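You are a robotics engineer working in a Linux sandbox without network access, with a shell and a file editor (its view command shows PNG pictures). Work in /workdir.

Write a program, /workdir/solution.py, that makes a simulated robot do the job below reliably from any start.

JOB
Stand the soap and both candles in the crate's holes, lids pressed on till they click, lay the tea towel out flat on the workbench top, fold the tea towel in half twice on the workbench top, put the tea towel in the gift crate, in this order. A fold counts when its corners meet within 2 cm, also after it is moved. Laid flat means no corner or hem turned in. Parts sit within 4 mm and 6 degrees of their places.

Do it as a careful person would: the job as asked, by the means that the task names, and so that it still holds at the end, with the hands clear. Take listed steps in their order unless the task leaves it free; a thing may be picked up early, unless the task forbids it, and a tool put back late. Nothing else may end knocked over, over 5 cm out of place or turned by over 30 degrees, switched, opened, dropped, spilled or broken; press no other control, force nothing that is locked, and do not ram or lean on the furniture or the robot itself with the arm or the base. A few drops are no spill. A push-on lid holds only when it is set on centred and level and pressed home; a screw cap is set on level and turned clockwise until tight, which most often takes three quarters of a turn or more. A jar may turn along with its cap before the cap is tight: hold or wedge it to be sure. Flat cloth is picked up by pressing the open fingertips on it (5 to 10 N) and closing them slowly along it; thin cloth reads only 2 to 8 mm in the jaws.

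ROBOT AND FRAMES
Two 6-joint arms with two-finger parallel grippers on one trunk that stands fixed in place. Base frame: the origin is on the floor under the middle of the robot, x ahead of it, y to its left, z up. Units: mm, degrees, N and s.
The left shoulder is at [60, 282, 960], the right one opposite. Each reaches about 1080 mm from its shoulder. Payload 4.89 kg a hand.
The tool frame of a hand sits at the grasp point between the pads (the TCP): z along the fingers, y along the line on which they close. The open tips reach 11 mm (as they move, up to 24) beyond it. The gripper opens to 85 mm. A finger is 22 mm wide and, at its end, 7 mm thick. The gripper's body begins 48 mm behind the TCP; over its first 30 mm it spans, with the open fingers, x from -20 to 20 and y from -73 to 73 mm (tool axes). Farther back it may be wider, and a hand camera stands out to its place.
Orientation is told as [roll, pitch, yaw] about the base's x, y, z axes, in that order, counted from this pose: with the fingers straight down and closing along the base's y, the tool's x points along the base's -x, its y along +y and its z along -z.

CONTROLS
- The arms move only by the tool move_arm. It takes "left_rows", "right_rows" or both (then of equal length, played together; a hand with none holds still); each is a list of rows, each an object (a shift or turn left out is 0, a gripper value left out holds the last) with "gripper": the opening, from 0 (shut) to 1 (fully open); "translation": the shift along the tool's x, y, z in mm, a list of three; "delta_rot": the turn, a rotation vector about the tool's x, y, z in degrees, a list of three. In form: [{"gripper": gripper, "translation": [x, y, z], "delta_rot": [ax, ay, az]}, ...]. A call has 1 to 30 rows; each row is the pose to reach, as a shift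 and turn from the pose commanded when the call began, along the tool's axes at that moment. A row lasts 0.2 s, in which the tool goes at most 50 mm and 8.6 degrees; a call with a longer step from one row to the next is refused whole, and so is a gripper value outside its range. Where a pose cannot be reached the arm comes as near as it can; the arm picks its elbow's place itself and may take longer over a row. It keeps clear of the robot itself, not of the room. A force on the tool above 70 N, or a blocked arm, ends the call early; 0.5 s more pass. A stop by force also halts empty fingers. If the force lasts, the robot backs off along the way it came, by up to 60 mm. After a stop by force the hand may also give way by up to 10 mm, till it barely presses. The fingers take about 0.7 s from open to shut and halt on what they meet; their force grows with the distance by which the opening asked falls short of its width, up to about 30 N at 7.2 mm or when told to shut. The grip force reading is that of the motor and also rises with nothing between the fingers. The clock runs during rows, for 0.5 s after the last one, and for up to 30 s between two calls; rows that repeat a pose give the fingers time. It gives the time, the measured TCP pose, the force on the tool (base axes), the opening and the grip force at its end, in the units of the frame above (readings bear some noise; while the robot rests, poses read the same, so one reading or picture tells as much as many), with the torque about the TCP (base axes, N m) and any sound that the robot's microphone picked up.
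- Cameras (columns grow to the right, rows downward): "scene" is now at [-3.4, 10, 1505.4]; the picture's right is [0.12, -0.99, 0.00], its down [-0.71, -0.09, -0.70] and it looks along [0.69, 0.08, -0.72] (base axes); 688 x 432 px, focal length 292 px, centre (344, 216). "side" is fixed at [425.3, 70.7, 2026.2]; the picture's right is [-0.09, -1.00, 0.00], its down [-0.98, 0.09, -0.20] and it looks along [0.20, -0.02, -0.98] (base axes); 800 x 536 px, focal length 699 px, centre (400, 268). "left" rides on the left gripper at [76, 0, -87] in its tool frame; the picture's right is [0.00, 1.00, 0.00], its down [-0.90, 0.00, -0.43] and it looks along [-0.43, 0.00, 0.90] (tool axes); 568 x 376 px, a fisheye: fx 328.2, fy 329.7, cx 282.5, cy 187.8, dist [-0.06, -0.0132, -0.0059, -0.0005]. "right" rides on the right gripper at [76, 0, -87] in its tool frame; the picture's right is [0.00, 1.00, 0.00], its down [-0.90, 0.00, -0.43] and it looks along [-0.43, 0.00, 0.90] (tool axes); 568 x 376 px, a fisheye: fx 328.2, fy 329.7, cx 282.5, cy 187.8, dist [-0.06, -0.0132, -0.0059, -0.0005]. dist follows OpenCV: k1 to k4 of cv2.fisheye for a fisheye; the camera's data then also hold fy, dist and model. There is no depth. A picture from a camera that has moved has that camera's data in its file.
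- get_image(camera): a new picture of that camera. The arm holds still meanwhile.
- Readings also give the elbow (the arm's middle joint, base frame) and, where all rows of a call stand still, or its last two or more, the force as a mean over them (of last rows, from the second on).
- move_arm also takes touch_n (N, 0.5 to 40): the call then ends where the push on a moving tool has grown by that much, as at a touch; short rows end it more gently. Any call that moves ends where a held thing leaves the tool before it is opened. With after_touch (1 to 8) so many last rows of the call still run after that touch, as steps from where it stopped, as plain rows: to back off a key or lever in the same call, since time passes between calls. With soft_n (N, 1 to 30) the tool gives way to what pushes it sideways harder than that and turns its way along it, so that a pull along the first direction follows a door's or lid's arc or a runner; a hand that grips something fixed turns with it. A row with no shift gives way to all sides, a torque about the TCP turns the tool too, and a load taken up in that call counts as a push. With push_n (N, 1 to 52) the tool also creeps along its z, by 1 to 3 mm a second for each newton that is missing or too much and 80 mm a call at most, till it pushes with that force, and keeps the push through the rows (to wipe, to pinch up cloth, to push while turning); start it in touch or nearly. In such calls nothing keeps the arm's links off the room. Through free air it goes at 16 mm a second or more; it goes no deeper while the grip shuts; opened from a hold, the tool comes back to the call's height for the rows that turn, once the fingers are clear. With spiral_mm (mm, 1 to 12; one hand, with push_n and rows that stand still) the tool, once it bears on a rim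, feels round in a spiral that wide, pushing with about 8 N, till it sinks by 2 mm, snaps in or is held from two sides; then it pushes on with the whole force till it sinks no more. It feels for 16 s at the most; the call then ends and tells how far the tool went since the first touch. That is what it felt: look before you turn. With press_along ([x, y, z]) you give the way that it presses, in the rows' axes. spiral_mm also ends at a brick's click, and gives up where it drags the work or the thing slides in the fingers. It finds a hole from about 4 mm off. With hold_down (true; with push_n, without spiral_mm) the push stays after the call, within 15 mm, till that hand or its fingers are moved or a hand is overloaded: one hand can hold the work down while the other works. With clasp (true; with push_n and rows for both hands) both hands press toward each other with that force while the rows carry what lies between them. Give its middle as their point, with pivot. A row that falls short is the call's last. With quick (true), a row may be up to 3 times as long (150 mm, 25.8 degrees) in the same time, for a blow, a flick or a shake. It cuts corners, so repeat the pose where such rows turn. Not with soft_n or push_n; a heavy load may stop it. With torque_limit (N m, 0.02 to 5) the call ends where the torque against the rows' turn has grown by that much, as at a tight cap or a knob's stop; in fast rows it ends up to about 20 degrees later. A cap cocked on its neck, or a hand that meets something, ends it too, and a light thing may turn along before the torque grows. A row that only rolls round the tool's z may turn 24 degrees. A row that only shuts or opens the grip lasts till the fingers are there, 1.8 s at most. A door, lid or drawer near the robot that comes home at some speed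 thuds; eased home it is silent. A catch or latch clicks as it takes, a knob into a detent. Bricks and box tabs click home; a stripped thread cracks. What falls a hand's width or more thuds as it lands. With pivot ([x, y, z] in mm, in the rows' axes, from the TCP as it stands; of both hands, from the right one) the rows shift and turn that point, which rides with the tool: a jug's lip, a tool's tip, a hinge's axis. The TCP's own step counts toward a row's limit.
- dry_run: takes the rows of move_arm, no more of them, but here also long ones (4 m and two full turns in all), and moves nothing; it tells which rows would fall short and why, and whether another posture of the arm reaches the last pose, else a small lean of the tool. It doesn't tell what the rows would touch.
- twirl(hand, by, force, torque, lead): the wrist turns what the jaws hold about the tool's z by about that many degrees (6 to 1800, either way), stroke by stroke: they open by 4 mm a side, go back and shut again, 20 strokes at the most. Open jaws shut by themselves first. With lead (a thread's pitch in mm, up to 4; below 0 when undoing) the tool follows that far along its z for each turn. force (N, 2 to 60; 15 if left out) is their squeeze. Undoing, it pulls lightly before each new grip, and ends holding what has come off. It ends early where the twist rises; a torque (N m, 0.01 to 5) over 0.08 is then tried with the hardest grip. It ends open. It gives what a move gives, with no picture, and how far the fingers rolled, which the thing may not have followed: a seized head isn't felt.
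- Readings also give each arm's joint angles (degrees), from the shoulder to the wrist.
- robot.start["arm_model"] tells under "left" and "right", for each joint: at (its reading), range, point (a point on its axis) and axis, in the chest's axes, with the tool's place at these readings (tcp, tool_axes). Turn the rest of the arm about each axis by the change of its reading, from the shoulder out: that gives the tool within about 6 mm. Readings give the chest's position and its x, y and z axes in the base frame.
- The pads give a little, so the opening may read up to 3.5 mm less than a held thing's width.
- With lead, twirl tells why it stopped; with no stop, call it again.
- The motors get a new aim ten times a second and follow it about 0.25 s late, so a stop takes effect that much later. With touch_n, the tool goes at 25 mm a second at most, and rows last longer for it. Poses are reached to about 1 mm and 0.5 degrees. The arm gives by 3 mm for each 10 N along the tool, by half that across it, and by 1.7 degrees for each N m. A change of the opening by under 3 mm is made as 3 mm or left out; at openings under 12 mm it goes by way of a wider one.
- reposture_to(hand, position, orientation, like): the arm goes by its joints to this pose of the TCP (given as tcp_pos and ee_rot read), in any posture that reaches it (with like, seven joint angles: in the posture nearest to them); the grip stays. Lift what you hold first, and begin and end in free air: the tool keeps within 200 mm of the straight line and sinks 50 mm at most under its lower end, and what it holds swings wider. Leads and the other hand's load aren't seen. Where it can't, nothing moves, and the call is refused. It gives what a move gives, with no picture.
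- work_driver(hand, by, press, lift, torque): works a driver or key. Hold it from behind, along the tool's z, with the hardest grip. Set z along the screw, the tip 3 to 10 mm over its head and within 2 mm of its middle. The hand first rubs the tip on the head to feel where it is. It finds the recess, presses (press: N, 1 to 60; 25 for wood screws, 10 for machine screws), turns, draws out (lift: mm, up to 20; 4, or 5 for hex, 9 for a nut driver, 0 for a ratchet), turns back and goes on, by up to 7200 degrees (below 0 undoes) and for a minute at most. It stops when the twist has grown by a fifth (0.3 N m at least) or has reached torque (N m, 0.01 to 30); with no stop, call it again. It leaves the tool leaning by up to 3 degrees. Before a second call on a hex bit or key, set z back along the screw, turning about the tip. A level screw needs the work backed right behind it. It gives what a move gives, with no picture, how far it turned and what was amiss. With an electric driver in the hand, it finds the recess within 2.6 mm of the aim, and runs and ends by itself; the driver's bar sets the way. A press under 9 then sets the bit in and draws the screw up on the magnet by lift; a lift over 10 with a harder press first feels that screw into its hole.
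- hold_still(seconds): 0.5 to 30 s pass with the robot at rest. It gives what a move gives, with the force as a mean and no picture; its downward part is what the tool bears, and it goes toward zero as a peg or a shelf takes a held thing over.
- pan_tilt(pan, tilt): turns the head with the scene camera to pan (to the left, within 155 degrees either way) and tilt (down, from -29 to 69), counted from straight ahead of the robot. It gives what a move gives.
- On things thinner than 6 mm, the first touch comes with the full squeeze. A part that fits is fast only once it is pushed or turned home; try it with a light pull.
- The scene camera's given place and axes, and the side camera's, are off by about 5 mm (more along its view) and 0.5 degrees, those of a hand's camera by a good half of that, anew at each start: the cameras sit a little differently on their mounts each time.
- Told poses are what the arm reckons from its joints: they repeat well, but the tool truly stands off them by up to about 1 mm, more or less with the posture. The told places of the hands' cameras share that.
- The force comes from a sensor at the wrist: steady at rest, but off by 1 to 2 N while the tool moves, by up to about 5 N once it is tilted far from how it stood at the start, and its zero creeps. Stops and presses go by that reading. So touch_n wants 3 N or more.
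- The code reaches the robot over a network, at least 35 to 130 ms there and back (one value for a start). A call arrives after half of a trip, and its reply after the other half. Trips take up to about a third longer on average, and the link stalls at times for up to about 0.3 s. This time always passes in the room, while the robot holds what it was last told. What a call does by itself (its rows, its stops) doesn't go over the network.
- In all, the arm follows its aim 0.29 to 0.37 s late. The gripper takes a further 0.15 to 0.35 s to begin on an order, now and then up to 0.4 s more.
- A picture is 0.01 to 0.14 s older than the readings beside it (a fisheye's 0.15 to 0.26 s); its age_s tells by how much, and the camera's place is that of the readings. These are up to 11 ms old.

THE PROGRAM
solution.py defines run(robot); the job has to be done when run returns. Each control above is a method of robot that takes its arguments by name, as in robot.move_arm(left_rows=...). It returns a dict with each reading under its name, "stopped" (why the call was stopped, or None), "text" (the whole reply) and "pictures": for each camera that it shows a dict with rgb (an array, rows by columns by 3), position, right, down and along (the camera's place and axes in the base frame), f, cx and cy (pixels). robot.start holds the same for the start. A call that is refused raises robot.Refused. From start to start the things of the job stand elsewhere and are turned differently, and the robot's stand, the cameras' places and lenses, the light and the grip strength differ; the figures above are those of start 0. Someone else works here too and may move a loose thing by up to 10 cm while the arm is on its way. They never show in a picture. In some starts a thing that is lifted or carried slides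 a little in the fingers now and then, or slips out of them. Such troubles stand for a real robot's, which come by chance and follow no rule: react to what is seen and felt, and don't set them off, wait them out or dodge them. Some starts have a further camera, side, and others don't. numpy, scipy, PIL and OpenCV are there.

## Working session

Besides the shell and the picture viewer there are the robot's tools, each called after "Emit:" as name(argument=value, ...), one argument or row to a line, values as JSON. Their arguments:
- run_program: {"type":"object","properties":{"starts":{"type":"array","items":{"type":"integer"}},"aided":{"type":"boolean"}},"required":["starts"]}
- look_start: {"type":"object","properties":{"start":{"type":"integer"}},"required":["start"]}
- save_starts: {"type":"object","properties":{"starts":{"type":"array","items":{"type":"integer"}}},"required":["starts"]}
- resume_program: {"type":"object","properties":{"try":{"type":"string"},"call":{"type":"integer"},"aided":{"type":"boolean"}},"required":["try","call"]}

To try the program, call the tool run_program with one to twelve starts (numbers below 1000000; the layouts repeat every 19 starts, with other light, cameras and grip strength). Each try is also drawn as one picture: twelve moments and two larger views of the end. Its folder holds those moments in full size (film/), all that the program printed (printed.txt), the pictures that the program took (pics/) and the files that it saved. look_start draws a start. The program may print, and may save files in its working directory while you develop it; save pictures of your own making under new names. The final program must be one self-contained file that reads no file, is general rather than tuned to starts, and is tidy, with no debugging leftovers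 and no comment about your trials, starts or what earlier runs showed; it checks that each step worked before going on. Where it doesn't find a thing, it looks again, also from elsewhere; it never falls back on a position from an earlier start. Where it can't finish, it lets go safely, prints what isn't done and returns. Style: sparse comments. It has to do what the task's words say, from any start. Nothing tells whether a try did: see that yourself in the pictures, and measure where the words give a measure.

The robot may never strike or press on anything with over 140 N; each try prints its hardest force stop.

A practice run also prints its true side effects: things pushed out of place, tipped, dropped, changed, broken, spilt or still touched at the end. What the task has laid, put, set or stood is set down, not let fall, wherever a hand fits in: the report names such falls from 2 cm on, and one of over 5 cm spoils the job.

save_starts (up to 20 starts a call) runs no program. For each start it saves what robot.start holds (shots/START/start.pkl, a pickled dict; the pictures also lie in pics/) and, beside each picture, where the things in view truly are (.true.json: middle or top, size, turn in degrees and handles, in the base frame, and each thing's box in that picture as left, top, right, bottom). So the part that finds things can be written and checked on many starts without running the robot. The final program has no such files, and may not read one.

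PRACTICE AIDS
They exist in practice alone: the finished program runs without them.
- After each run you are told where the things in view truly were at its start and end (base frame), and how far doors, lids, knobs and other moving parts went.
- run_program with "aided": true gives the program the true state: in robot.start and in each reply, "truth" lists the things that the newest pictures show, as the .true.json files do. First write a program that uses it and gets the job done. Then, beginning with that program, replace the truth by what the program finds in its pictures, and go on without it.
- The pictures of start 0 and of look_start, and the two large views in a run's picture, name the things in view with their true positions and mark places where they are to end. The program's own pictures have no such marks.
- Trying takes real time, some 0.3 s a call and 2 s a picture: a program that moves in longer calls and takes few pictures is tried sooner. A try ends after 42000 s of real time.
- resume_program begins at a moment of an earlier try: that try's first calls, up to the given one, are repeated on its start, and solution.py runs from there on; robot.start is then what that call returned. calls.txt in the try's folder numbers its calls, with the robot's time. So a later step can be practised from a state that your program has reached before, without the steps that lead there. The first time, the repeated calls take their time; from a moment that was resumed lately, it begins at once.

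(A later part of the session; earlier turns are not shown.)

```bash
cd /workdir; cat src/f_cloth.py
```

```text
# ---------------------------------------------------------------- seeing the towel

TOWEL_LONG, TOWEL_SHORT = 478.0, 326.0
STRIPES = (17.5, 31.5)
HEART = np.array([49.0, 64.0])
FLAT, HALVED, QUARTERED, PACKED = range(4)


class Corner:
    """A point of the outline. At a true corner, hem and edge lead along the short and the long side, straight for a run."""

    def __init__(self, tip, inward, hem=None, edge=None, run=0.0):
        self.tip, self.inward, self.hem, self.edge = tip, inward, hem, edge
        self.true, self.run = hem is not None, run

    def pinches(self, top_layer):
        """The ways to pinch it, the better one first: the spot, where the cloth leads from it, and the opening."""
        along, deep, width = (33, 45, 42.0) if top_layer else (18, 38, 55.0)
        across = [(self.tip + deep * self.inward, self.inward, width)]
        return [(self.tip + along * self.edge + 31 * self.hem, self.edge, 42.0)] + across if self.true else across


class Cloth:
    """The towel as one picture shows it on the bench."""

    def __init__(self, shot, bench):
        self.extent = (bench.front - 30, bench.right - 20), (bench.back, bench.left - 180), bench.top + 1
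        view = self.view = TopView(shot, *self.extent)
        lean = (shot.origin[0] - view.x) / (shot.origin[2] - view.z)
        past_ledge = view.x + np.maximum(85 * lean, 115 * lean)
        self.seen = (view.seen & (view.x > bench.front + 5) & (view.y > bench.right + 4)
                     & (past_ledge < bench.ledge - 3) & (view.x < bench.back - 35))
        logs = view.logs(0.9)
        r, g, b = np.moveaxis(logs, -1, 0)
        self.light = logs.mean(2)
        self.mask = self.segment(g - b, r - g)
        self.found = self.mask is not None
        self.outline, self.corners = np.zeros((0, 2)), []
        if not self.found:
            return
        self.red = (r - g) - np.median((r - g)[self.mask])
        self.area = float((self.mask & self.seen).sum())
        self.points = view.place(np.argwhere(self.mask)[::7])
        self.middle = self.points.mean(0)
        contour = max(cv2.findContours(self.mask.astype(np.uint8), cv2.RETR_EXTERNAL, cv2.CHAIN_APPROX_NONE)[0],
                      key=len)[:, 0, ::-1]
        self.trace(view.place(contour))
        self.corners = self.find_corners()

    def segment(self, yellow, red):
        """The towel is less yellow than the wood, and is known by its red print or, without that, as the palest patch."""
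        if self.seen.sum() < 3000:
            return None
        lit = opened(self.seen & (self.light > np.median(self.light[self.seen]) - 0.9), 1)
        smooth = cv2.medianBlur(yellow, 5)
        ink = cv2.morphologyEx(np.where(lit, red - yellow, np.float32(9)), cv2.MORPH_TOPHAT, disc(12))
        printed = opened(~grown(~lit, 2) & (ink > 0.2), 1)
        if self.view.shot.hand is None:
            printed |= opened(lit & (smooth < np.percentile(smooth[lit], 8)), 4)
        elif printed.sum() < 600:
            patches = cv2.dilate(np.where(lit, smooth, np.float32(9)), disc(10))
            if patches.min() < np.percentile(smooth[lit], 75) - 0.2:
                printed = grown(patches < patches.min() + 0.04, 6)
        if printed.sum() < 100:
            return None
        beside = lit & grown(printed, 4)
        tan = smooth - local_mean(smooth, beside, 40)
        pale = opened(lit & (tan < 0.025), 2)
        seeds = 1 * ndimage.binary_propagation(pale & beside, mask=pale) + 2 * opened(lit & (tan > 0.17), 1)
        relief = np.where(lit, 60 + 400 * tan.clip(-0.1, 0.4), 255).astype(np.uint8)
        mask = lit & (cv2.watershed(np.dstack([relief] * 3), np.where(lit, seeds, 3).astype(np.int32)) == 1)
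        for _ in range(2):
            core, wood = opened(mask, 3), lit & ~grown(opened(mask, 2), 4)
            if not core.any() or not wood.any():
                return None
            mask = lit & (yellow < 0.5 * (local_mean(yellow, core, 20) + local_mean(yellow, wood, 14)))
        mask = opened(closed(mask | printed, 2), 1)
        labels, _ = ndimage.label(mask | closed(opened(mask, 3), 24) & ~self.seen)
        mask = ndimage.binary_fill_holes(labels == np.argmax(np.bincount(labels[printed])))
        return mask if mask.sum() > 1500 else None

    def trace(self, contour):
        """Keeps the outline with a point every millimetre, and which of it is really seen."""
        smooth = ndimage.gaussian_filter1d(contour, 1.0, axis=0, mode="wrap")
        loop = np.vstack([smooth, smooth[:1]])
        run = np.concatenate([[0], np.cumsum(np.linalg.norm(np.diff(loop, axis=0), axis=1))])
        self.outline = np.column_stack([np.interp(np.arange(0, run[-1], 1.0), run, loop[:, k]) for k in (0, 1)])
        self.real = self.view.sample(grown(~self.seen, 2), self.outline) < 0.5

    def print_middle(self):
        return self.view.place(np.argwhere(self.mask & (self.red > 0.5 * self.red[self.mask].max())).mean(0))

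    def covers(self, xy):
        return self.view.sample(self.mask, xy) > 0.5

    def along(self, i, first, last):
        return (i + np.arange(first, last, 1 if last > first else -1)) % len(self.outline)

    def straight_run(self, i, way):
        """How far the outline goes on from its point i without a kink or bend."""
        path = self.outline[self.along(i, way * 6, way * min(640, len(self.outline) // 2))]
        if len(path) < 40:
            return 0.0
        steps = path[24:] - path[:-24]
        course = np.unwrap(np.arctan2(steps[:, 1], steps[:, 0]))
        kink = np.concatenate([np.zeros(min(16, len(course))), abs(course[16:] - course[:-16])])
        bad = (abs(course - np.median(course[:40])) > 0.5) | (kink > 0.33)
        return dist(self.outline[i], path[(np.argmax(bad) if bad.any() else len(course) - 1) + 16])

    def stripe_score(self, tip, hem, edge):
        across = normal(hem) * np.sign(normal(hem) @ edge)
        offsets = np.arange(0, 46.0)
        skew = edge / max(edge @ across, 0.5)
        grid = tip + offsets[:, None, None] * skew + np.arange(5, 26.0, 2)[None, :, None] * hem
        profile = self.view.sample(np.where(self.mask, self.red, 0), grid).mean(1)
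        best = 0.0
        for shift in np.arange(-4, 4.1, 1.0):
            for scale in (0.85, 1.0, 1.12):
                first, second, between, rim = np.interp(
                    shift + scale * np.array([*STRIPES, np.mean(STRIPES), 8.0]), offsets, profile)
                best = max(best, min(first, second) - max(between, rim))
        return best

    def find_corners(self):
        p = self.outline
        if len(p) < 150:
            return []
        a, b = np.roll(p, 20, 0) - p, np.roll(p, -20, 0) - p
        angle = np.degrees(abs(np.arctan2(a[:, 0] * b[:, 1] - a[:, 1] * b[:, 0], (a * b).sum(1))))
        angle[~self.covers(p + 0.3 * (a + b))] = 180
        corners = []
        for i in np.flatnonzero((angle < 125) & (angle == ndimage.minimum_filter1d(angle, 41, mode="wrap"))):
            if not self.real[self.along(i, -26, 26)].all():
                continue
            sides = []
            for way in (1, -1):
                run = self.straight_run(i, way)
                middle, d = fit_line(p[self.along(i, way * 6, way * int(np.clip(run - 15, 28, 60)))])
                sides.append((middle, d * np.sign(d @ (middle - p[i])), run))
            (m1, d1, run1), (m2, d2, run2) = sides
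            corner = Corner(p[i], unit(d1 + d2))
            if abs(d1 @ d2) < 0.45 and dist(crossing(m1, d1, m2, d2), p[i]) < 8:
                tip = crossing(m1, d1, m2, d2)
                one, two = self.stripe_score(tip, d1, d2), self.stripe_score(tip, d2, d1)
                if max(one, two) > 0.08:
                    corner = Corner(tip, unit(d1 + d2), *((d1, d2) if one > two else (d2, d1)), min(run1, run2, 120))
            corners.append(corner)
        return corners

    def end_toward(self, way, within=15):
        """The corner, or else the point of the outline, that lies farthest in a direction."""
        tip = self.outline[np.argmax(np.where(self.real, self.outline @ way, -1e9))]
        return self.corner_near(tip, within)

    def corner_near(self, xy, within):
        """The nearest true corner, or else the nearest point of the outline."""
        near = [c for c in self.corners if c.true and dist(c.tip, xy) < within]
        tip = self.outline[np.argmin(np.linalg.norm(self.outline - xy, axis=1))]
        return min(near, key=lambda c: dist(c.tip, xy), default=self.rim_at(tip))

    def rim_at(self, tip):
        return Corner(tip, unit((self.points[np.linalg.norm(self.points - tip, axis=1) < 55] - tip).sum(0)))

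    def edges_in(self, shot):
        """For the points of the outline that a later picture shows, whether there is still an edge, low or high."""
        out = normal((np.roll(self.outline, 5, 0) - np.roll(self.outline, -5, 0)).T).T
        out *= 1 if self.covers(self.outline - out).mean() > 0.5 else -1
        pairs = np.array([self.outline - out, self.outline + out])
        edge, shown = False, self.real & (pairs[1, :, 0] > self.view.low[0] + 33)
        for height in (0, 14):
            view = TopView(shot, *self.extent[:2], self.view.z + height)
            logs = view.logs(1.5)
            lit = view.seen & (logs[..., 1] > np.median(logs[..., 1][view.seen]) - 0.9)
            inside, outside = view.sample(logs[..., 1] - logs[..., 2], pairs)
            edge, shown = edge | (outside > inside + 0.07), shown & (view.sample(lit, pairs) > 0.99).all(0)
        return edge[shown]

    def creased(self):
        """Whether a dark line runs across it, as along a flap that has fallen back."""
        light = ndimage.gaussian_filter1d(self.view.logs(1.0)[..., 0], 2.5, axis=1)
        dark = cv2.morphologyEx(light, cv2.MORPH_BLACKHAT, np.ones((11, 1), np.uint8))
        plain = ~(grown(self.red > 0.1, 7) | grown(~(self.mask & self.seen), 14))
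        lines = (dark * plain).max(0)[plain.sum(0) > 60]
        LOG("creased", 1000 * np.percentile(lines, 60) if len(lines) else None)
        return len(lines) > 0 and np.percentile(lines, 60) > 0.035

    def reaches_back(self, x, y, width):
        """Whether its back edge runs level and beyond x, wherever it is seen over that width about y."""
        rows = abs(self.view.x[:, 0] - x - 7) < 45
        clear = self.seen & (self.light > np.median(self.light[self.mask]) - 1.0)
        beyond = self.mask[rows][:, clear[rows].all(0) & (abs(self.view.y[0] - y) < width / 2)].sum(0) - 38
        LOG("open", len(beyond), np.percentile(beyond, [3, 97]) if len(beyond) else 0)
        return len(beyond) > 150 and max(0, np.percentile(beyond, 97) - 35) <= np.percentile(beyond, 3)

    def tips(self, y):
        """Where it reaches farthest to the front, on either side of y."""
        rim = self.outline[self.real]
        return {hand: rim[np.argmin(rim[:, 0] + 1000 * (SIDE[hand] * (rim[:, 1] - y) < 50))] for hand in HANDS}

    def upper_tip(self, tips):
        """Of two overlapping halves, the upper one's edge runs on past their notch as a faint dark line."""
        right, left = tips["right"], tips["left"]
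        rim = self.outline[(self.outline[:, 1] >= right[1]) & (self.outline[:, 1] <= left[1])
                           & (self.outline[:, 0] < max(right[0], left[0]) + 120)]
        notch = max(rim, key=lambda p: (p - right) @ normal(right - left), default=right)
        dark = cv2.morphologyEx(self.view.logs(1.0)[..., 0], cv2.MORPH_BLACKHAT, disc(5)).clip(0, 0.06)
        dark[grown(self.red > 0.1, 2) | grown(~(self.mask & self.seen), 4)] = 0

        def score(tip):
            ways = [heading(bearing(notch - tip) + turn) for turn in range(-14, 15, 2)]
            lines = [notch + off * normal(way) + np.arange(10, 150, 2)[:, None] * way for way in ways for off in range(-8, 9, 2)]
            return self.view.sample(dark, lines).mean(1).max() - 1e-4 * tip[0]

        return max(HANDS, key=lambda hand: score(tips[hand]))


class Frame:
    """The four straight sides that fit a cloth's outline; corners run front right, back right, back left, front left."""

    SIZES = (((317, 339), (469, 491)) * 2, ((324, 338), (235, 248)) * 2, ((158, 177), (235, 251)) * 2,
             ((148, 177), (233, 251), (157, 178), (230, 251)))
    BLUNT = (7.5, np.array([9, 9, 15, 15]), 9, 9)

    def __init__(self, cloth):
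        self.cloth = cloth
        seen = cloth.outline[cloth.real if cloth.real.sum() > 100 else slice(None)]
        corners = cv2.boxPoints(cv2.minAreaRect(cloth.outline.astype(np.float32))).astype(float)
        corners = np.array(sorted(corners, key=lambda c: bearing(c - corners.mean(0))))
        for reach in (22, 9, 4):
            lines = []
            for a, b in zip(corners, np.roll(corners, -1, 0)):
                way = unit(b - a)
                near = seen[(abs((seen - a) @ normal(way)) < reach) & (abs((seen - (a + b) / 2) @ way) < dist(a, b) / 2 - 12)]
                lines.append(fit_line(near) if len(near) > 0.3 * dist(a, b) + 2 else (a, way))
            corners = np.array([crossing(*lines[k - 1], *lines[k]) for k in range(4)])
        self.corners = corners
        self.sides = np.linalg.norm(np.roll(corners, -1, 0) - corners, axis=1)
        self.skew = abs(dist(corners[0], corners[2]) - dist(corners[1], corners[3]))
        polygon = corners.astype(np.float32)
        self.stray = max(abs(cv2.pointPolygonTest(polygon, (float(x), float(y)), True)) for x, y in seen[::2])
        self.blunt = np.array([np.linalg.norm(seen - corner, axis=1).min() for corner in corners])

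    def middle(self, side):
        """The middle of the right, back, left or front side."""
        return (self.corners[side] + self.corners[(side + 1) % 4]) / 2

    def yaw(self):
        """Which way it runs from right to left, going by its sides."""
        return bearing(self.middle(1) - self.middle(3)) + 90

    def fits(self, stage, slack):
        least, most = np.transpose(self.SIZES[stage])
        return (least - slack < self.sides).all() and (self.sides < most + slack).all()

    def chamfer(self, k):
        """How far a corner falls short of the point that the outline runs toward on either side of it."""
        cloth = self.cloth
        i = np.argmin(np.linalg.norm(cloth.outline - self.corners[k], axis=1))
        before, after = (fit_line(cloth.outline[cloth.along(i, 14 * way, 50 * way)]) for way in (1, -1))
        return np.linalg.norm(cloth.outline - crossing(*before, *after), axis=1).min()

    def ears(self):
        """Which corners are turned in, if it is otherwise about flat."""
        about_flat = self.fits(FLAT, 70) and self.blunt.max() < 60
        return {k for k in range(4) if about_flat and (self.blunt[k] > self.BLUNT[FLAT] or self.chamfer(k) > 6.4)}

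    def hearts(self):
        """For each corner, how far the heart that is printed by it lies from its place."""
        cloth = self.cloth
        ink = cv2.GaussianBlur(cloth.red * cloth.mask, (0, 0), 7)
        shifts = np.mgrid[-24:25, -15:16].reshape(2, -1).T
        offsets = []
        for k, corner in enumerate(self.corners):
            axes = np.array([unit(self.corners[other] - corner) for other in (k ^ 1, 3 - k)])
            strength = cloth.view.sample(ink, corner + (HEART + shifts) @ axes)
            offsets.append(np.linalg.norm(shifts[strength.argmax()]) if strength.max() > 0.4 * ink.max() else np.inf)
        return np.sort(offsets)

    def shows(self, stage, slack=0.0):
        """Whether this is the towel at that stage, with no hem or corner turned in or standing out."""
        LOG("frame", self.corners[0] - [self.cloth.view.low[0] + 30, self.cloth.view.low[1] + 20], self.sides, "skew", self.skew, "stray", self.stray, "blunt", self.blunt, "hearts", self.hearts())
        neat = (self.stray < 7.5 and not self.ears() if stage == FLAT
                else self.stray < 11 + slack and self.hearts()[1] < 12.5 + slack)
        return neat and self.fits(stage, slack) and (self.blunt < self.BLUNT[stage] + slack).all() and self.skew < 19 + 2.5 * slack


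def hanging_end(shot, bench, grip):
    """The lowest point of the towel that hangs from a grip, seen against the wardrobe and the bench."""
    x, z = np.meshgrid(grip[0] + np.arange(-140, 140, 2.0), np.arange(bench.top + 6, grip[2] - 150, 2.0))
    points = np.dstack([x, np.full_like(x, grip[1]), z])
    uv = shot.pixels(points).astype(np.float32)
    ray = points - shot.origin
    reach = np.minimum((bench.right - 25 - grip[1]) / ray[..., 1], (bench.top - z) / np.minimum(ray[..., 2], -1e-6))
    behind = x + reach * ray[..., 0]
    seen = ((cv2.remap(shot.clear().astype(np.uint8), uv, None, cv2.INTER_NEAREST) > 0)
            & (behind > bench.front) & (behind < bench.ledge))
    _, g, b = np.moveaxis(np.log(cv2.blur(cv2.remap(shot.rgb, uv, None, cv2.INTER_LINEAR), (3, 3)) + 6.0), -1, 0)
    if seen.sum() < 3000:
        return None
    white, wood = np.percentile((g - b)[seen], [1.5, 70])
    labels, count = ndimage.label(opened(seen & (g - b < white + 0.45 * (wood - white)), 1))
    if not count or wood - white < 0.12:
        return None
    towel = points[labels == 1 + np.argmax(np.bincount(labels.ravel())[1:])]
    return towel[np.argmin(towel[:, 2])]
```

```bash
cd /workdir; cat src/b_motion.py; cat dev/final.sh; cat dev/full.sh; cat dev/par.sh; cat dev/f2.py
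```

```text
# ---------------------------------------------------------------- arms

def arm_posture(hand, p, r):
    """For one or many poses: spheres that cover the arm, elbow up; the wrist's roll; whether it gets there."""
    s = SIDE[hand]
    x, y, z = np.moveaxis(r, -1, 0)
    wrist = p - 242.0 * z
    base = np.array([60.0, 420.0 * s, 960.0]) + 0 * wrist
    d = wrist - base
    rho = np.hypot(d[..., :1], d[..., 1:2])
    phi = np.arctan2(d[..., 1:2], d[..., :1]) + s * np.arcsin(134.5 / np.maximum(rho, 135))
    ahead = np.concatenate([np.cos(phi), np.sin(phi), 0 * phi], -1)
    out = s * np.cross(UP, ahead)
    link = s * np.cross(z, out)
    size = np.linalg.norm(link, axis=-1, keepdims=True)
    link = link / np.maximum(size, 1e-6)
    knuckle = wrist - 100.0 * link
    run, rise = ((knuckle - base) * ahead).sum(-1, keepdims=True), (knuckle - base)[..., 2:]
    c = (run ** 2 + rise ** 2 - 425.0 ** 2 - 392.2 ** 2) / (2 * 425.0 * 392.2)
    lift = np.arctan2(rise, run) + np.arctan2(392.2 * np.sqrt(np.maximum(1 - c ** 2, 0)), 425.0 + 392.2 * c)
    elbow = base + 425.0 * (np.cos(lift) * ahead + np.sin(lift) * UP)
    spin = np.degrees(np.arctan2((np.cross(x, link) * z).sum(-1), -(link * x).sum(-1)))
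    links = [(base - 138 * out, elbow - 138 * out, 62, 9), (elbow - 158 * out, elbow - 7 * out, 65, 4),
             (elbow - 7 * out, knuckle + 127 * out, 45, 14), (knuckle + 148 * out, knuckle, 53, 6),
             (knuckle - 15 * link, wrist, 48, 5), (wrist - 15 * z, p - 130 * z, 46, 5),
             (p - 92 * z - 40 * y, p - 92 * z + 40 * y, 32, 5), (p - 62 * z - 52 * y, p - 62 * z + 52 * y, 21, 8),
             (p - 108 * z + 40 * x, p - 100 * z + 84 * x, 25, 4)]
    centres = np.concatenate([np.linspace(a, b, n, axis=-2) for a, b, _, n in links], -2)
    radii = np.concatenate([np.full(n, float(radius)) for _, _, radius, n in links])
    reached = ((rho > 170) & (size > 0.25) & (c > -0.9) & (c < 0.95))[..., 0] & (abs(spin) < 168)
    return centres, radii, spin, reached


def apart(centres, radii, others):
    """Least distance between two arms, from the middle of the forearms on."""
    centres, radii, others = centres[..., 19:, :], radii[19:], others[19:]
    squares = ((centres ** 2).sum(-1)[..., None] + (others ** 2).sum(-1) - 2 * centres @ others.T).clip(0)
    return (np.sqrt(squares) - radii[:, None] - radii).min((-1, -2)) - 15


class Bench:
    """The workbench and the furniture around it, as boxes along the base's axes."""

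    DEPTH, WIDTH = 459.0, 1180.0

    def __init__(self, front, right, top):
        self.front, self.right, self.top = front, right, top
        self.back, self.left = front + self.DEPTH, right + self.WIDTH
        self.ledge = front + 368
        f, r, l, z = front, right, self.left, top
        self.boxes = np.array([
            [f - 8, r - 10, z - 40, f + 600, l + 10, z],
            [f - 54, r - 900, 0, f + 600, r - 25, 2200],
            [f - 85, r - 900, 0, f, r - 150, 2200],
            [f - 50, l + 12, 0, f + 600, l + 130, 2400],
            [f + 368, r + 125, z, f + 600, l - 125, z + 115],
            [f + 390, r, z, f + 600, l, z + 230],
            [f + 420, r, z, f + 600, l, 2400],
            [f + 288, r + 80, z + 505, f + 600, l - 80, z + 900]])
        self.loose = []

    def gap(self, centres, radii):
        squares = np.inf
        for box in self.boxes:
            outside = np.maximum(np.maximum(box[:3] - centres, centres - box[3:]), 0)
            squares = np.minimum(squares, np.einsum("...i,...i", outside, outside))
        gaps = np.sqrt(squares)
        low = centres[..., 2] < self.top + 180
        for solid in self.loose if low.any() else ():
            gaps[low] = np.minimum(gaps[low], solid.gap(centres[low]))
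        return (gaps - radii).min(-1)


class Arms:
    """Moves the hands to poses in the base frame and keeps the arms off the furniture."""

    def __init__(self, robot):
        self.robot = robot
        self.state = robot.start
        self.bench = None
        self.mounts = {}
        self.clicks = 0

    def call(self, name, **arguments):
        try:
            self.state = getattr(self.robot, name)(**arguments)
        except self.robot.Refused as refusal:
            raise Trouble(f"{name} was refused: {refusal}") from refusal
        self.clicks += any(sound in str(self.state.get("heard")) for sound in ("snap", "click"))
        return self.state

    def has_time(self):
        return self.state["t"] < TIME_LIMIT

    def pos(self, hand):
        return np.array(self.state[hand + "_tcp_pos"], float)

    def rot(self, hand):
        return Rotation.from_euler("xyz", self.state[hand + "_ee_rot"], degrees=True).as_matrix() @ FINGERS_DOWN

    def pose(self, hand):
        return self.pos(hand), self.rot(hand)

    def gap(self, hand):
        return float(self.state[hand + "_finger_gap"])

    def force(self, hand):
        return np.array(self.state[hand + "_wrist_force"], float)

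    def room(self, hand, p, r, other=None):
        """For one or many poses: the arm's distance from the furniture, and from the other arm at its pose."""
        centres, radii, _, reached = arm_posture(hand, p, r)
        least = self.bench.gap(centres, radii)
        if other is not None:
            least = np.minimum(least, apart(centres, radii, arm_posture(OTHER[hand], *other[:2])[0]))
        return np.where(reached, least, -1000.0)

    def clearance(self, poses):
        return min(float(self.room(hand, np.asarray(p, float), r, poses.get(OTHER[hand], self.pose(OTHER[hand]))))
                   for hand, (p, r, *_) in poses.items())

    def plan(self, waypoints, step=45.0, swing=8.0, start=None):
        """Rows of poses through waypoints, each a dict of hand: (position, rotation[, gap])."""
        hands = {hand for w in waypoints for hand in w}
        now = {hand: (start[hand][:2] if start and hand in start else self.pose(hand)) for hand in hands}
        rows = []
        for w in waypoints:
            legs = {}
            for hand in hands:
                p0, r0 = now[hand]
                p1, r1, *gap = w.get(hand, now[hand])
                legs[hand] = (p0, np.asarray(p1, float), r0, *self.swing_and_spin(hand, p0, r0, p1, r1), gap)
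                now[hand] = (np.asarray(p1, float), r1)
            n = max(max(dist(p0, p1) / step, math.hypot(np.linalg.norm(lean), spin) / swing)
                    for p0, p1, _, lean, spin, _ in legs.values())
            n = max(1, math.ceil(n))
            for f in np.arange(1, n + 1) / n:
                rows.append({hand: (p0 + f * (p1 - p0),
                                    Rotation.from_rotvec(f * lean, degrees=True).as_matrix() @ r0
                                    @ turned(UP, f * spin), *gap)
                             for hand, (p0, p1, r0, lean, spin, gap) in legs.items()})
        return rows

    @staticmethod
    def swing_and_spin(hand, p0, r0, p1, r1):
        """Splits a turn into a lean of the fingers and a roll that stays in the wrist's range."""
        axis = np.cross(r0[:, 2], r1[:, 2])
        lean = unit(axis) * math.degrees(math.atan2(np.linalg.norm(axis), r0[:, 2] @ r1[:, 2]))
        rest = (Rotation.from_rotvec(lean, degrees=True).as_matrix() @ r0).T @ r1
        spin = math.degrees(math.atan2(rest[1, 0], rest[0, 0]))
        needed = arm_posture(hand, np.asarray(p1, float), r1)[2] - arm_posture(hand, p0, r0)[2]
        return lean, spin + 360 * round((needed - spin) / 360)

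    def bend(self, rows, free_end=False):
        """Leans and turns the hands about their fingertips, as little as keeps the arms clear; None if nothing does."""
        start = {hand: self.pose(hand) for hand in rows[0]}
        rows = [dict(row) for row in (start, *rows) for _ in range(2)]
        for hand in sorted(start, reverse=True):
            others = [self.pose(OTHER[hand]) if len(start) == 1 else row["right"] if hand == "left" else None
                      for row in rows]
            least = min(11.0, self.clearance({hand: start[hand]}) - 1)
            if not free_end:
                least = min(least, max(self.room(hand, *rows[-1][hand][:2], others[-1]) - 1, 0.0))
            for beam in (100, 900):
                path = self.lean_along(hand, [row[hand] for row in rows], others, least, beam, free_end)
                if path:
                    break
            else:
                return None
            for row, pose in zip(rows, path):
                row[hand] = (*pose, *row[hand][2:])
        return [row for last, row in zip([start, *rows], rows)
                if any(dist(last[hand][0], row[hand][0]) + angle_between(last[hand][1], row[hand][1]) > 0.1
                       for hand in row)] or rows[-1:]

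    def lean_along(self, hand, poses, others, least, beam, free_end):
        """The cheapest walk over a lattice of leans and turns, a step at the most from pose to pose."""
        shape, spacing = (15, 15, 7), np.array([8.0, 8.0, 15.0])
        cells = np.indices(shape).reshape(3, -1).T - np.array(shape) // 2
        turns = (Rotation.from_rotvec(cells * spacing * [1, 1, 0], degrees=True)
                 * Rotation.from_rotvec(cells * spacing * [0, 0, 1], degrees=True)).as_matrix()
        effort = np.linalg.norm(cells * spacing, axis=1)
        change = 14.0 * abs(np.indices((3, 3, 3)) - 1).sum(0)

        def leaned(pose, k):
            r = turns[k] @ pose[1]
            return pose[0] + GRIP * (pose[1][:, 2] - r[..., 2]), r

        totals = [np.where(effort == 0, 0.0, 1e9)]
        for pose, other in zip(poses, others):
            cost = effort + ndimage.grey_erosion(totals[-1].reshape(shape), structure=-change, mode="nearest").ravel()
            tried = np.argsort(cost)[:min(beam, (cost < 1e9).sum())]
            room = self.room(hand, *leaned(pose, tried), other)
            if not (room >= least).any():
                return None
            totals.append(np.full(len(cells), 1e9))
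            totals[-1][tried] = np.where(room >= least, cost[tried] + 3 * (25 - room.clip(0, 25)), 1e9)
        k = np.argmin(totals[-1] if free_end else effort)
        if totals[-1][k] >= 1e9:
            return None
        path = []
        for pose, total in zip(poses[::-1], totals[-2::-1]):
            path.append(leaned(pose, k))
            steps = abs(cells - cells[k])
            k = np.argmin(np.where(steps.max(1) <= 1, total + 14.0 * steps.sum(1), np.inf))
        return path[::-1]

    def play(self, rows, **options):
        """Plays rows of poses; returns why they were stopped, if they were."""
        for first in range(0, len(rows), 30):
            arguments = {}
            for hand in rows[0]:
                p0, r0 = self.pose(hand)
                arguments[hand + "_rows"] = []
                for row in rows[first:first + 30]:
                    p, r, *gap = row[hand]
                    entry = {"translation": (r0.T @ (p - p0)).tolist(),
                             "delta_rot": Rotation.from_matrix(r0.T @ r).as_rotvec(degrees=True).tolist()}
                    if gap:
                        entry["gripper"] = min(1.0, gap[0] / FULL_GAP)
                    arguments[hand + "_rows"].append(entry)
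            stopped = self.call("move_arm", **arguments, **options)["stopped"]
            if stopped:
                return stopped
            last = rows[first:first + 30][-1]
            if "push_n" not in options and any(dist(self.pos(hand), pose[0]) > 15 for hand, pose in last.items()):
                LOG("SHORT", [(self.pos(hand) - pose[0]).round().tolist() for hand, pose in last.items()], self.state["text"][-300:].replace("\n", " "))
                return "the arm fell short"
        return None

    def is_clear(self, rows, margin):
        ends = [self.clearance(poses) for poses in ({hand: self.pose(hand) for hand in rows[0]}, rows[-1])]
        least = min(margin, ends[0] - 1, max(ends[1] - 1, 0.0))
        return all(self.clearance(row) >= least for row in rows)

    def move(self, *waypoints, step=45.0, swing=8.0, settle=0, **options):
        rows = self.plan(waypoints, step, swing)
        if not self.is_clear(rows, 2.0):
            raise Trouble("the way is not clear")
        return self.play(rows + rows[-1:] * settle, **options)

    def route(self, goal, step=45.0):
        """Rows through free air to the poses, if need be by way of the open space over the bench's front."""
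        bench = self.bench
        detours = [[]]
        for back, height, upright in ((130, 200, False), (130, 260, True), (20, 300, True), (-90, 330, True)):
            legs = []
            for poses in ({hand: self.pose(hand) for hand in goal}, goal):
                legs.append({hand: ([min(p[0], bench.front + back), max(p[1], bench.right + 130) if upright else p[1],
                                     max(p[2], bench.top + height)], stood_up(r) if upright else r)
                             for hand, (p, r, *_) in poses.items()})
            detours += [legs[:1], legs[1:], legs]
        for margin in (16.0, 9.0):
            for detour in detours:
                rows = self.plan([*detour, goal], step)
                if self.is_clear(rows, margin):
                    return rows
        for detour in detours[0], detours[3]:
            rows = self.bend(self.plan([*detour, goal], step)) if self.clearance(goal) > 0 else None
            if rows is not None:
                return self.plan(rows, step)
        return None

    def travel(self, goal, step=45.0, settle=0):
        rows = self.route(goal, step)
        if rows is None:
            raise Trouble("no clear way was found")
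        stopped = self.play(rows + rows[-1:] * settle)
        if stopped:
            raise Trouble(stopped)

    def lower(self, hand, by, touch, step=4.0, **options):
        """Straight down, till the hand meets something; tells whether it did."""
        p, r = self.pose(hand)
        return self.play(self.plan([{hand: (p - by * UP, r)}], step), touch_n=touch, **options) is not None

    def press(self, hand, force, rows=6, **options):
        self.call("move_arm", **{hand + "_rows": [{}] * rows}, push_n=force,
                  press_along=(self.rot(hand).T @ -UP).tolist(), **options)

    def rise(self, hand, by, step=30.0):
        """Up, and toward the robot where the ledge is in the way."""
        p, r = self.pose(hand)
        for back in (0.0, 0.3, 0.7):
            rows = self.plan([{hand: (p + [-back * by, 0, by], r)}], step)
            if self.is_clear(rows, 2.0) and self.clearance(rows[-1]) > 0:
                return self.play(rows)
        return self.play(self.plan([{hand: (p - by * r[:, 2], r)}], step))

    def fingers(self, gaps, **options):
        """Plays finger openings, a list for each hand, with the hands where they are."""
        return self.call("move_arm", **{hand + "_rows": [{"gripper": min(1.0, float(g) / FULL_GAP)} for g in gs]
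                                        for hand, gs in gaps.items()}, **options)["stopped"]

    def shot(self, camera):
        data = self.robot.get_image(camera=camera)["pictures"][camera]
        return Shot(data, {hand: self.pose(hand) for hand in HANDS}, {hand: self.gap(hand) for hand in HANDS},
                    camera if camera in HANDS else None, self.mounts.get(camera))

    def look(self, hand, target, away, yaw=0.0, spread=45, gap=FULL_GAP, side=UP):
        """A picture of a point from that far away, from as nearly that side as the room allows."""
        sight = turned([0, 1, 0], 13 if gap < 40 else 0) @ CAMERA_AXIS
        turns = [(tool(yaw + dy, pitch, roll), abs(dy)) for dy in range(-spread, spread + 1, 15)
                 for pitch in (-22, -11, -2, 8, 18, 28) for roll in (0, -12, 12, -24, 24, -36, 36)]
        turns.sort(key=lambda turn: math.degrees(math.acos(-0.999 * unit(side) @ turn[0] @ sight)) + 0.3 * turn[1])
        for r, _ in turns:
            p = np.asarray(target, float) - r @ (CAMERA_AT + away * sight)
            if self.clearance({hand: (p, r)}) > 16 and self.route({hand: (p, r)}) is not None:
                self.travel({hand: (p, r, gap)}, settle=3 if abs(gap - self.gap(hand)) < 5 else 5)
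                return self.shot(hand)
        return None


#!/bin/bash
cd /workdir; cat $(ls src/[a-z]_*.py) | grep -vE '^\s*(LOG|TW)\(' > ${1:-solution.py}; python3 -m py_compile ${1:-solution.py}; python3 -m pyflakes ${1:-solution.py} 2>&1 | head; wc -l ${1:-solution.py}; date
#!/bin/bash
# full build with logging: full.sh [extra.py]
cd /workdir; cat $(ls src/[a-z]_*.py) dev/exp_common.py > solution.py
echo 'Arms=XArms; run=guarded(run)' >> solution.py; [ -n "$1" ] && cat $1 >> solution.py; python3 -m py_compile solution.py; date
export OMP_NUM_THREADS=1 OPENBLAS_NUM_THREADS=1; (timeout 500 python3 $1 0 > /tmp/a0.txt 2>&1 &  timeout 500 python3 $1 1 > /tmp/a1.txt 2>&1; wait); cat /tmp/a0.txt /tmp/a1.txt | sort | cut -c1-260
from fake import *
import traceback,time
class FF:
    def __init__(s,B,x0,y0,dx,dy):
        o=np.array([B.front+x0,B.right+y0]); s.corners=o+np.array([[0,0],[dx,0],[dx,dy],[0,dy]]); s.cloth=type('C',(),dict(print_middle=lambda c:[0,1],middle=[0,0],edges_in=lambda c,e:np.ones(9,bool)))(); s.sides=np.array([dx,dy,dx,dy],float)
    yaw=Frame.yaw
    middle=Frame.middle
    def shows(s,*a): return True
    def edges_in(s,e): return np.ones(9,bool)
def step(name,f,out,a):
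    a.least=1e9; t=time.time()
    try: f(); out.append('%s %.0f(%.0fs)'%(name,a.least,time.time()-t))
    except Exception as e: out.append('%s FAIL %s @%s'%(name,str(e)[:30],' '.join('%s:%d'%(q.name,q.lineno) for q in traceback.extract_tb(e.__traceback__)[2:-1])))
which=sys.argv[2].split(',') if len(sys.argv)>2 else os.environ.get('STEPS','edge,lay,wipe,f1,f2,crate').split(',')
for s in range(int(sys.argv[1]),19,2):
    B=true_bench(s); a=FA(B); P=Packer(a); P.crate=true_crate(s); P.filled={k:[True]*len(v) for k,v in P.filled.items()}
    P.left_limit=lambda:B.right+986
    home=P.crate; pend=[]; out=[]; g['LOG']=lambda *v:None
    def lac():
        if pend: P.crate=pend.pop()
        assert a.look('left',at(P.crate.xy,766),330,0); B.loose=P.crate.walls()+P.packed(); return type('S',(),{'hand':'left'})
    real=P.slide_crate
    def slide(goal,w): pend[:]=[goal,P.crate]; real(goal,w); pend.clear()
    P.slide_crate=slide; P.look_at_crate=lac; B.loose=P.crate.walls()+P.packed()
    of=a.fingers
    def fing(gaps,**o):
        of(gaps,**o)
        if pend and gaps.get('left')==[0.0]*3: a.state['left_finger_gap']=6
    a.fingers=fing
    step('room',lambda:(P.park('right'),P.make_room(640)),out,a)
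    S=Spreader(a,P); F=Folder(a,P); logs=[]
    g['LOG']=lambda *v:logs.append(v)
    le=S.left_end()-B.right; y0=le-300-239
    cs=[Corner(np.array([B.front+16,B.right+y0]),heading(45),heading(0),heading(90)),Corner(np.array([B.front+16,B.right+y0+478]),heading(-45),heading(0),heading(-90))]
    FC.view=type('V',(),dict(x=np.full(9000,B.front+215),y=np.full(9000,B.right+le-300))); FC.mask=FC.seen=np.ones(9000,bool); FC.corner_near=lambda s,xy,w:min(s.corners,key=lambda c:dist(c.tip,xy))
    S.cloth_in=lambda sh:FC(cs)
    FC.reaches_back=lambda *a:False
    if 'trail' in which:
        for turn in (0,180):
            e=Corner(np.array([B.front+175,B.right+270]),heading(-90)); FC.end_toward=lambda s,w,n:e
            S.held={'right':turn}; P.park('left'); a.put('right',*S.holding('right',[B.front+175,B.right+330,800],90,0)); S.look_closer=lambda h,c:c
            S.carry([{'right':S.holding('right',[B.front+175,B.right+330,z],90,40)} for z in (980,1310)],30)
            step('trail',lambda:S.trail(515),out,a)
            step('take',lambda:S.take('left',e,60) or 1/0,out,a); S.held.clear()
            for h in HANDS: a.put(h,np.array([B.front-70,SIDE[h]*330,1060.]),tool())
    if 'edge' in which:
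        step('survey',lambda:S.survey(),out,a)
        step('edge',lambda:S.take_long_edge(*cs),out,a)
        a.taut=[464,464]
        step('lay',lambda:S.lay(S.stretch()),out,a); S.held.clear()
    if 'over' in which:
        step('edge',lambda:S.take_long_edge(*cs),out,a)
        a.taut=[464,464]
        step('over',lambda:S.turn_over(S.stretch()),out,a); S.held.clear()
        bf=FF(B,16,y0,326,478); bf.blunt=np.full(4,28.); bf.ears=lambda:{0,1,2,3}; g['Frame']=lambda c:c
        n0=len(logs); T0=Trouble.__init__; tr=[]
        Trouble.__init__=lambda s,*m:(tr.append(m),T0(s,*m))[1]
        step('brush',lambda:S.brush(bf),out,a); Trouble.__init__=T0; out.append(str(len(tr)))
    if 'wipe' in which:
        step('wipe',lambda:(S.survey(),S.wipe({h:(np.array([B.front+225,B.right+y]),np.array([B.front+320,B.right+y])) for h,y in(('right',y0+23),('left',y0+455))})),out,a)
    fr=FF(B,16,y0,326,478); F.cloth_in=lambda sh:fr; F.draw_back=lambda c,*a:c; fr.cloth.creased=lambda:False; g['Frame']=lambda c:c
    F.checked=lambda k:FF(B,130,300,168,239); F.check_layers=lambda n:None
    if 'f1' in which: step('f1',lambda:(F.survey(),F.fold_once(fr)),out,a); F.held.clear()
    ys=[v for v in logs if v[0]=='line']
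    Y=float(os.environ.get('Y',500))
    fr=FF(B,14,Y-239,330,239)
    ow=F.wipe
    def wp(st):
        ow(st); fr.corners=fr.corners+np.mean([e-s for s,e in st.values()],0)
    F.wipe=wp
    if 'f2' in which: step('f2',lambda:(F.survey(),F.fold_again(fr)),out,a); F.held.clear()
    yy=max(Y-120+B.right,F.handy_y())-B.right
    fr=FF(B,130,yy-120,168,239)
    if 'turn' in which: step('turn',lambda:(F.survey(('right',170,370,420)),F.turn_round(fr)),out,a)
    if os.environ.get('T'): fr=FF(B,41,F.handy_y()-B.right-120,168,239)
    if 'crate' in which: step('crate',lambda:(F.survey(('right',170,370,420)),F.put_in_crate(fr),P.park('right'),P.park('left')),out,a)
    if 'out' in which:
        room=P.crate.compartment(); cl=type('C',(),{})(); cl.mask=np.ones((70,70),bool); cl.points=np.tile(room.xy,(700,1))
        F.look_closer=lambda h,c:c
        step('out',lambda:(P.look_at_crate(),a.look('left',at(room.xy,746),360,gap=0.) or 1/0,F.take_out(cl)),out,a)
    step('home',lambda:(P.slide_crate(home,10),P.park('left')),out,a)
    out.append(str(logs.count(("no shake",))))
    info=[v for v in logs if v[0] in("line","bring","turn")]
    print('%2d'%s,round(B.front),round(B.right),' '.join(out),str([v[1:] if v[0]=='bring' else (v[1],v[3],v[4]) for v in info]).replace('array','').replace(' ','').replace("'",''),flush=True)
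```

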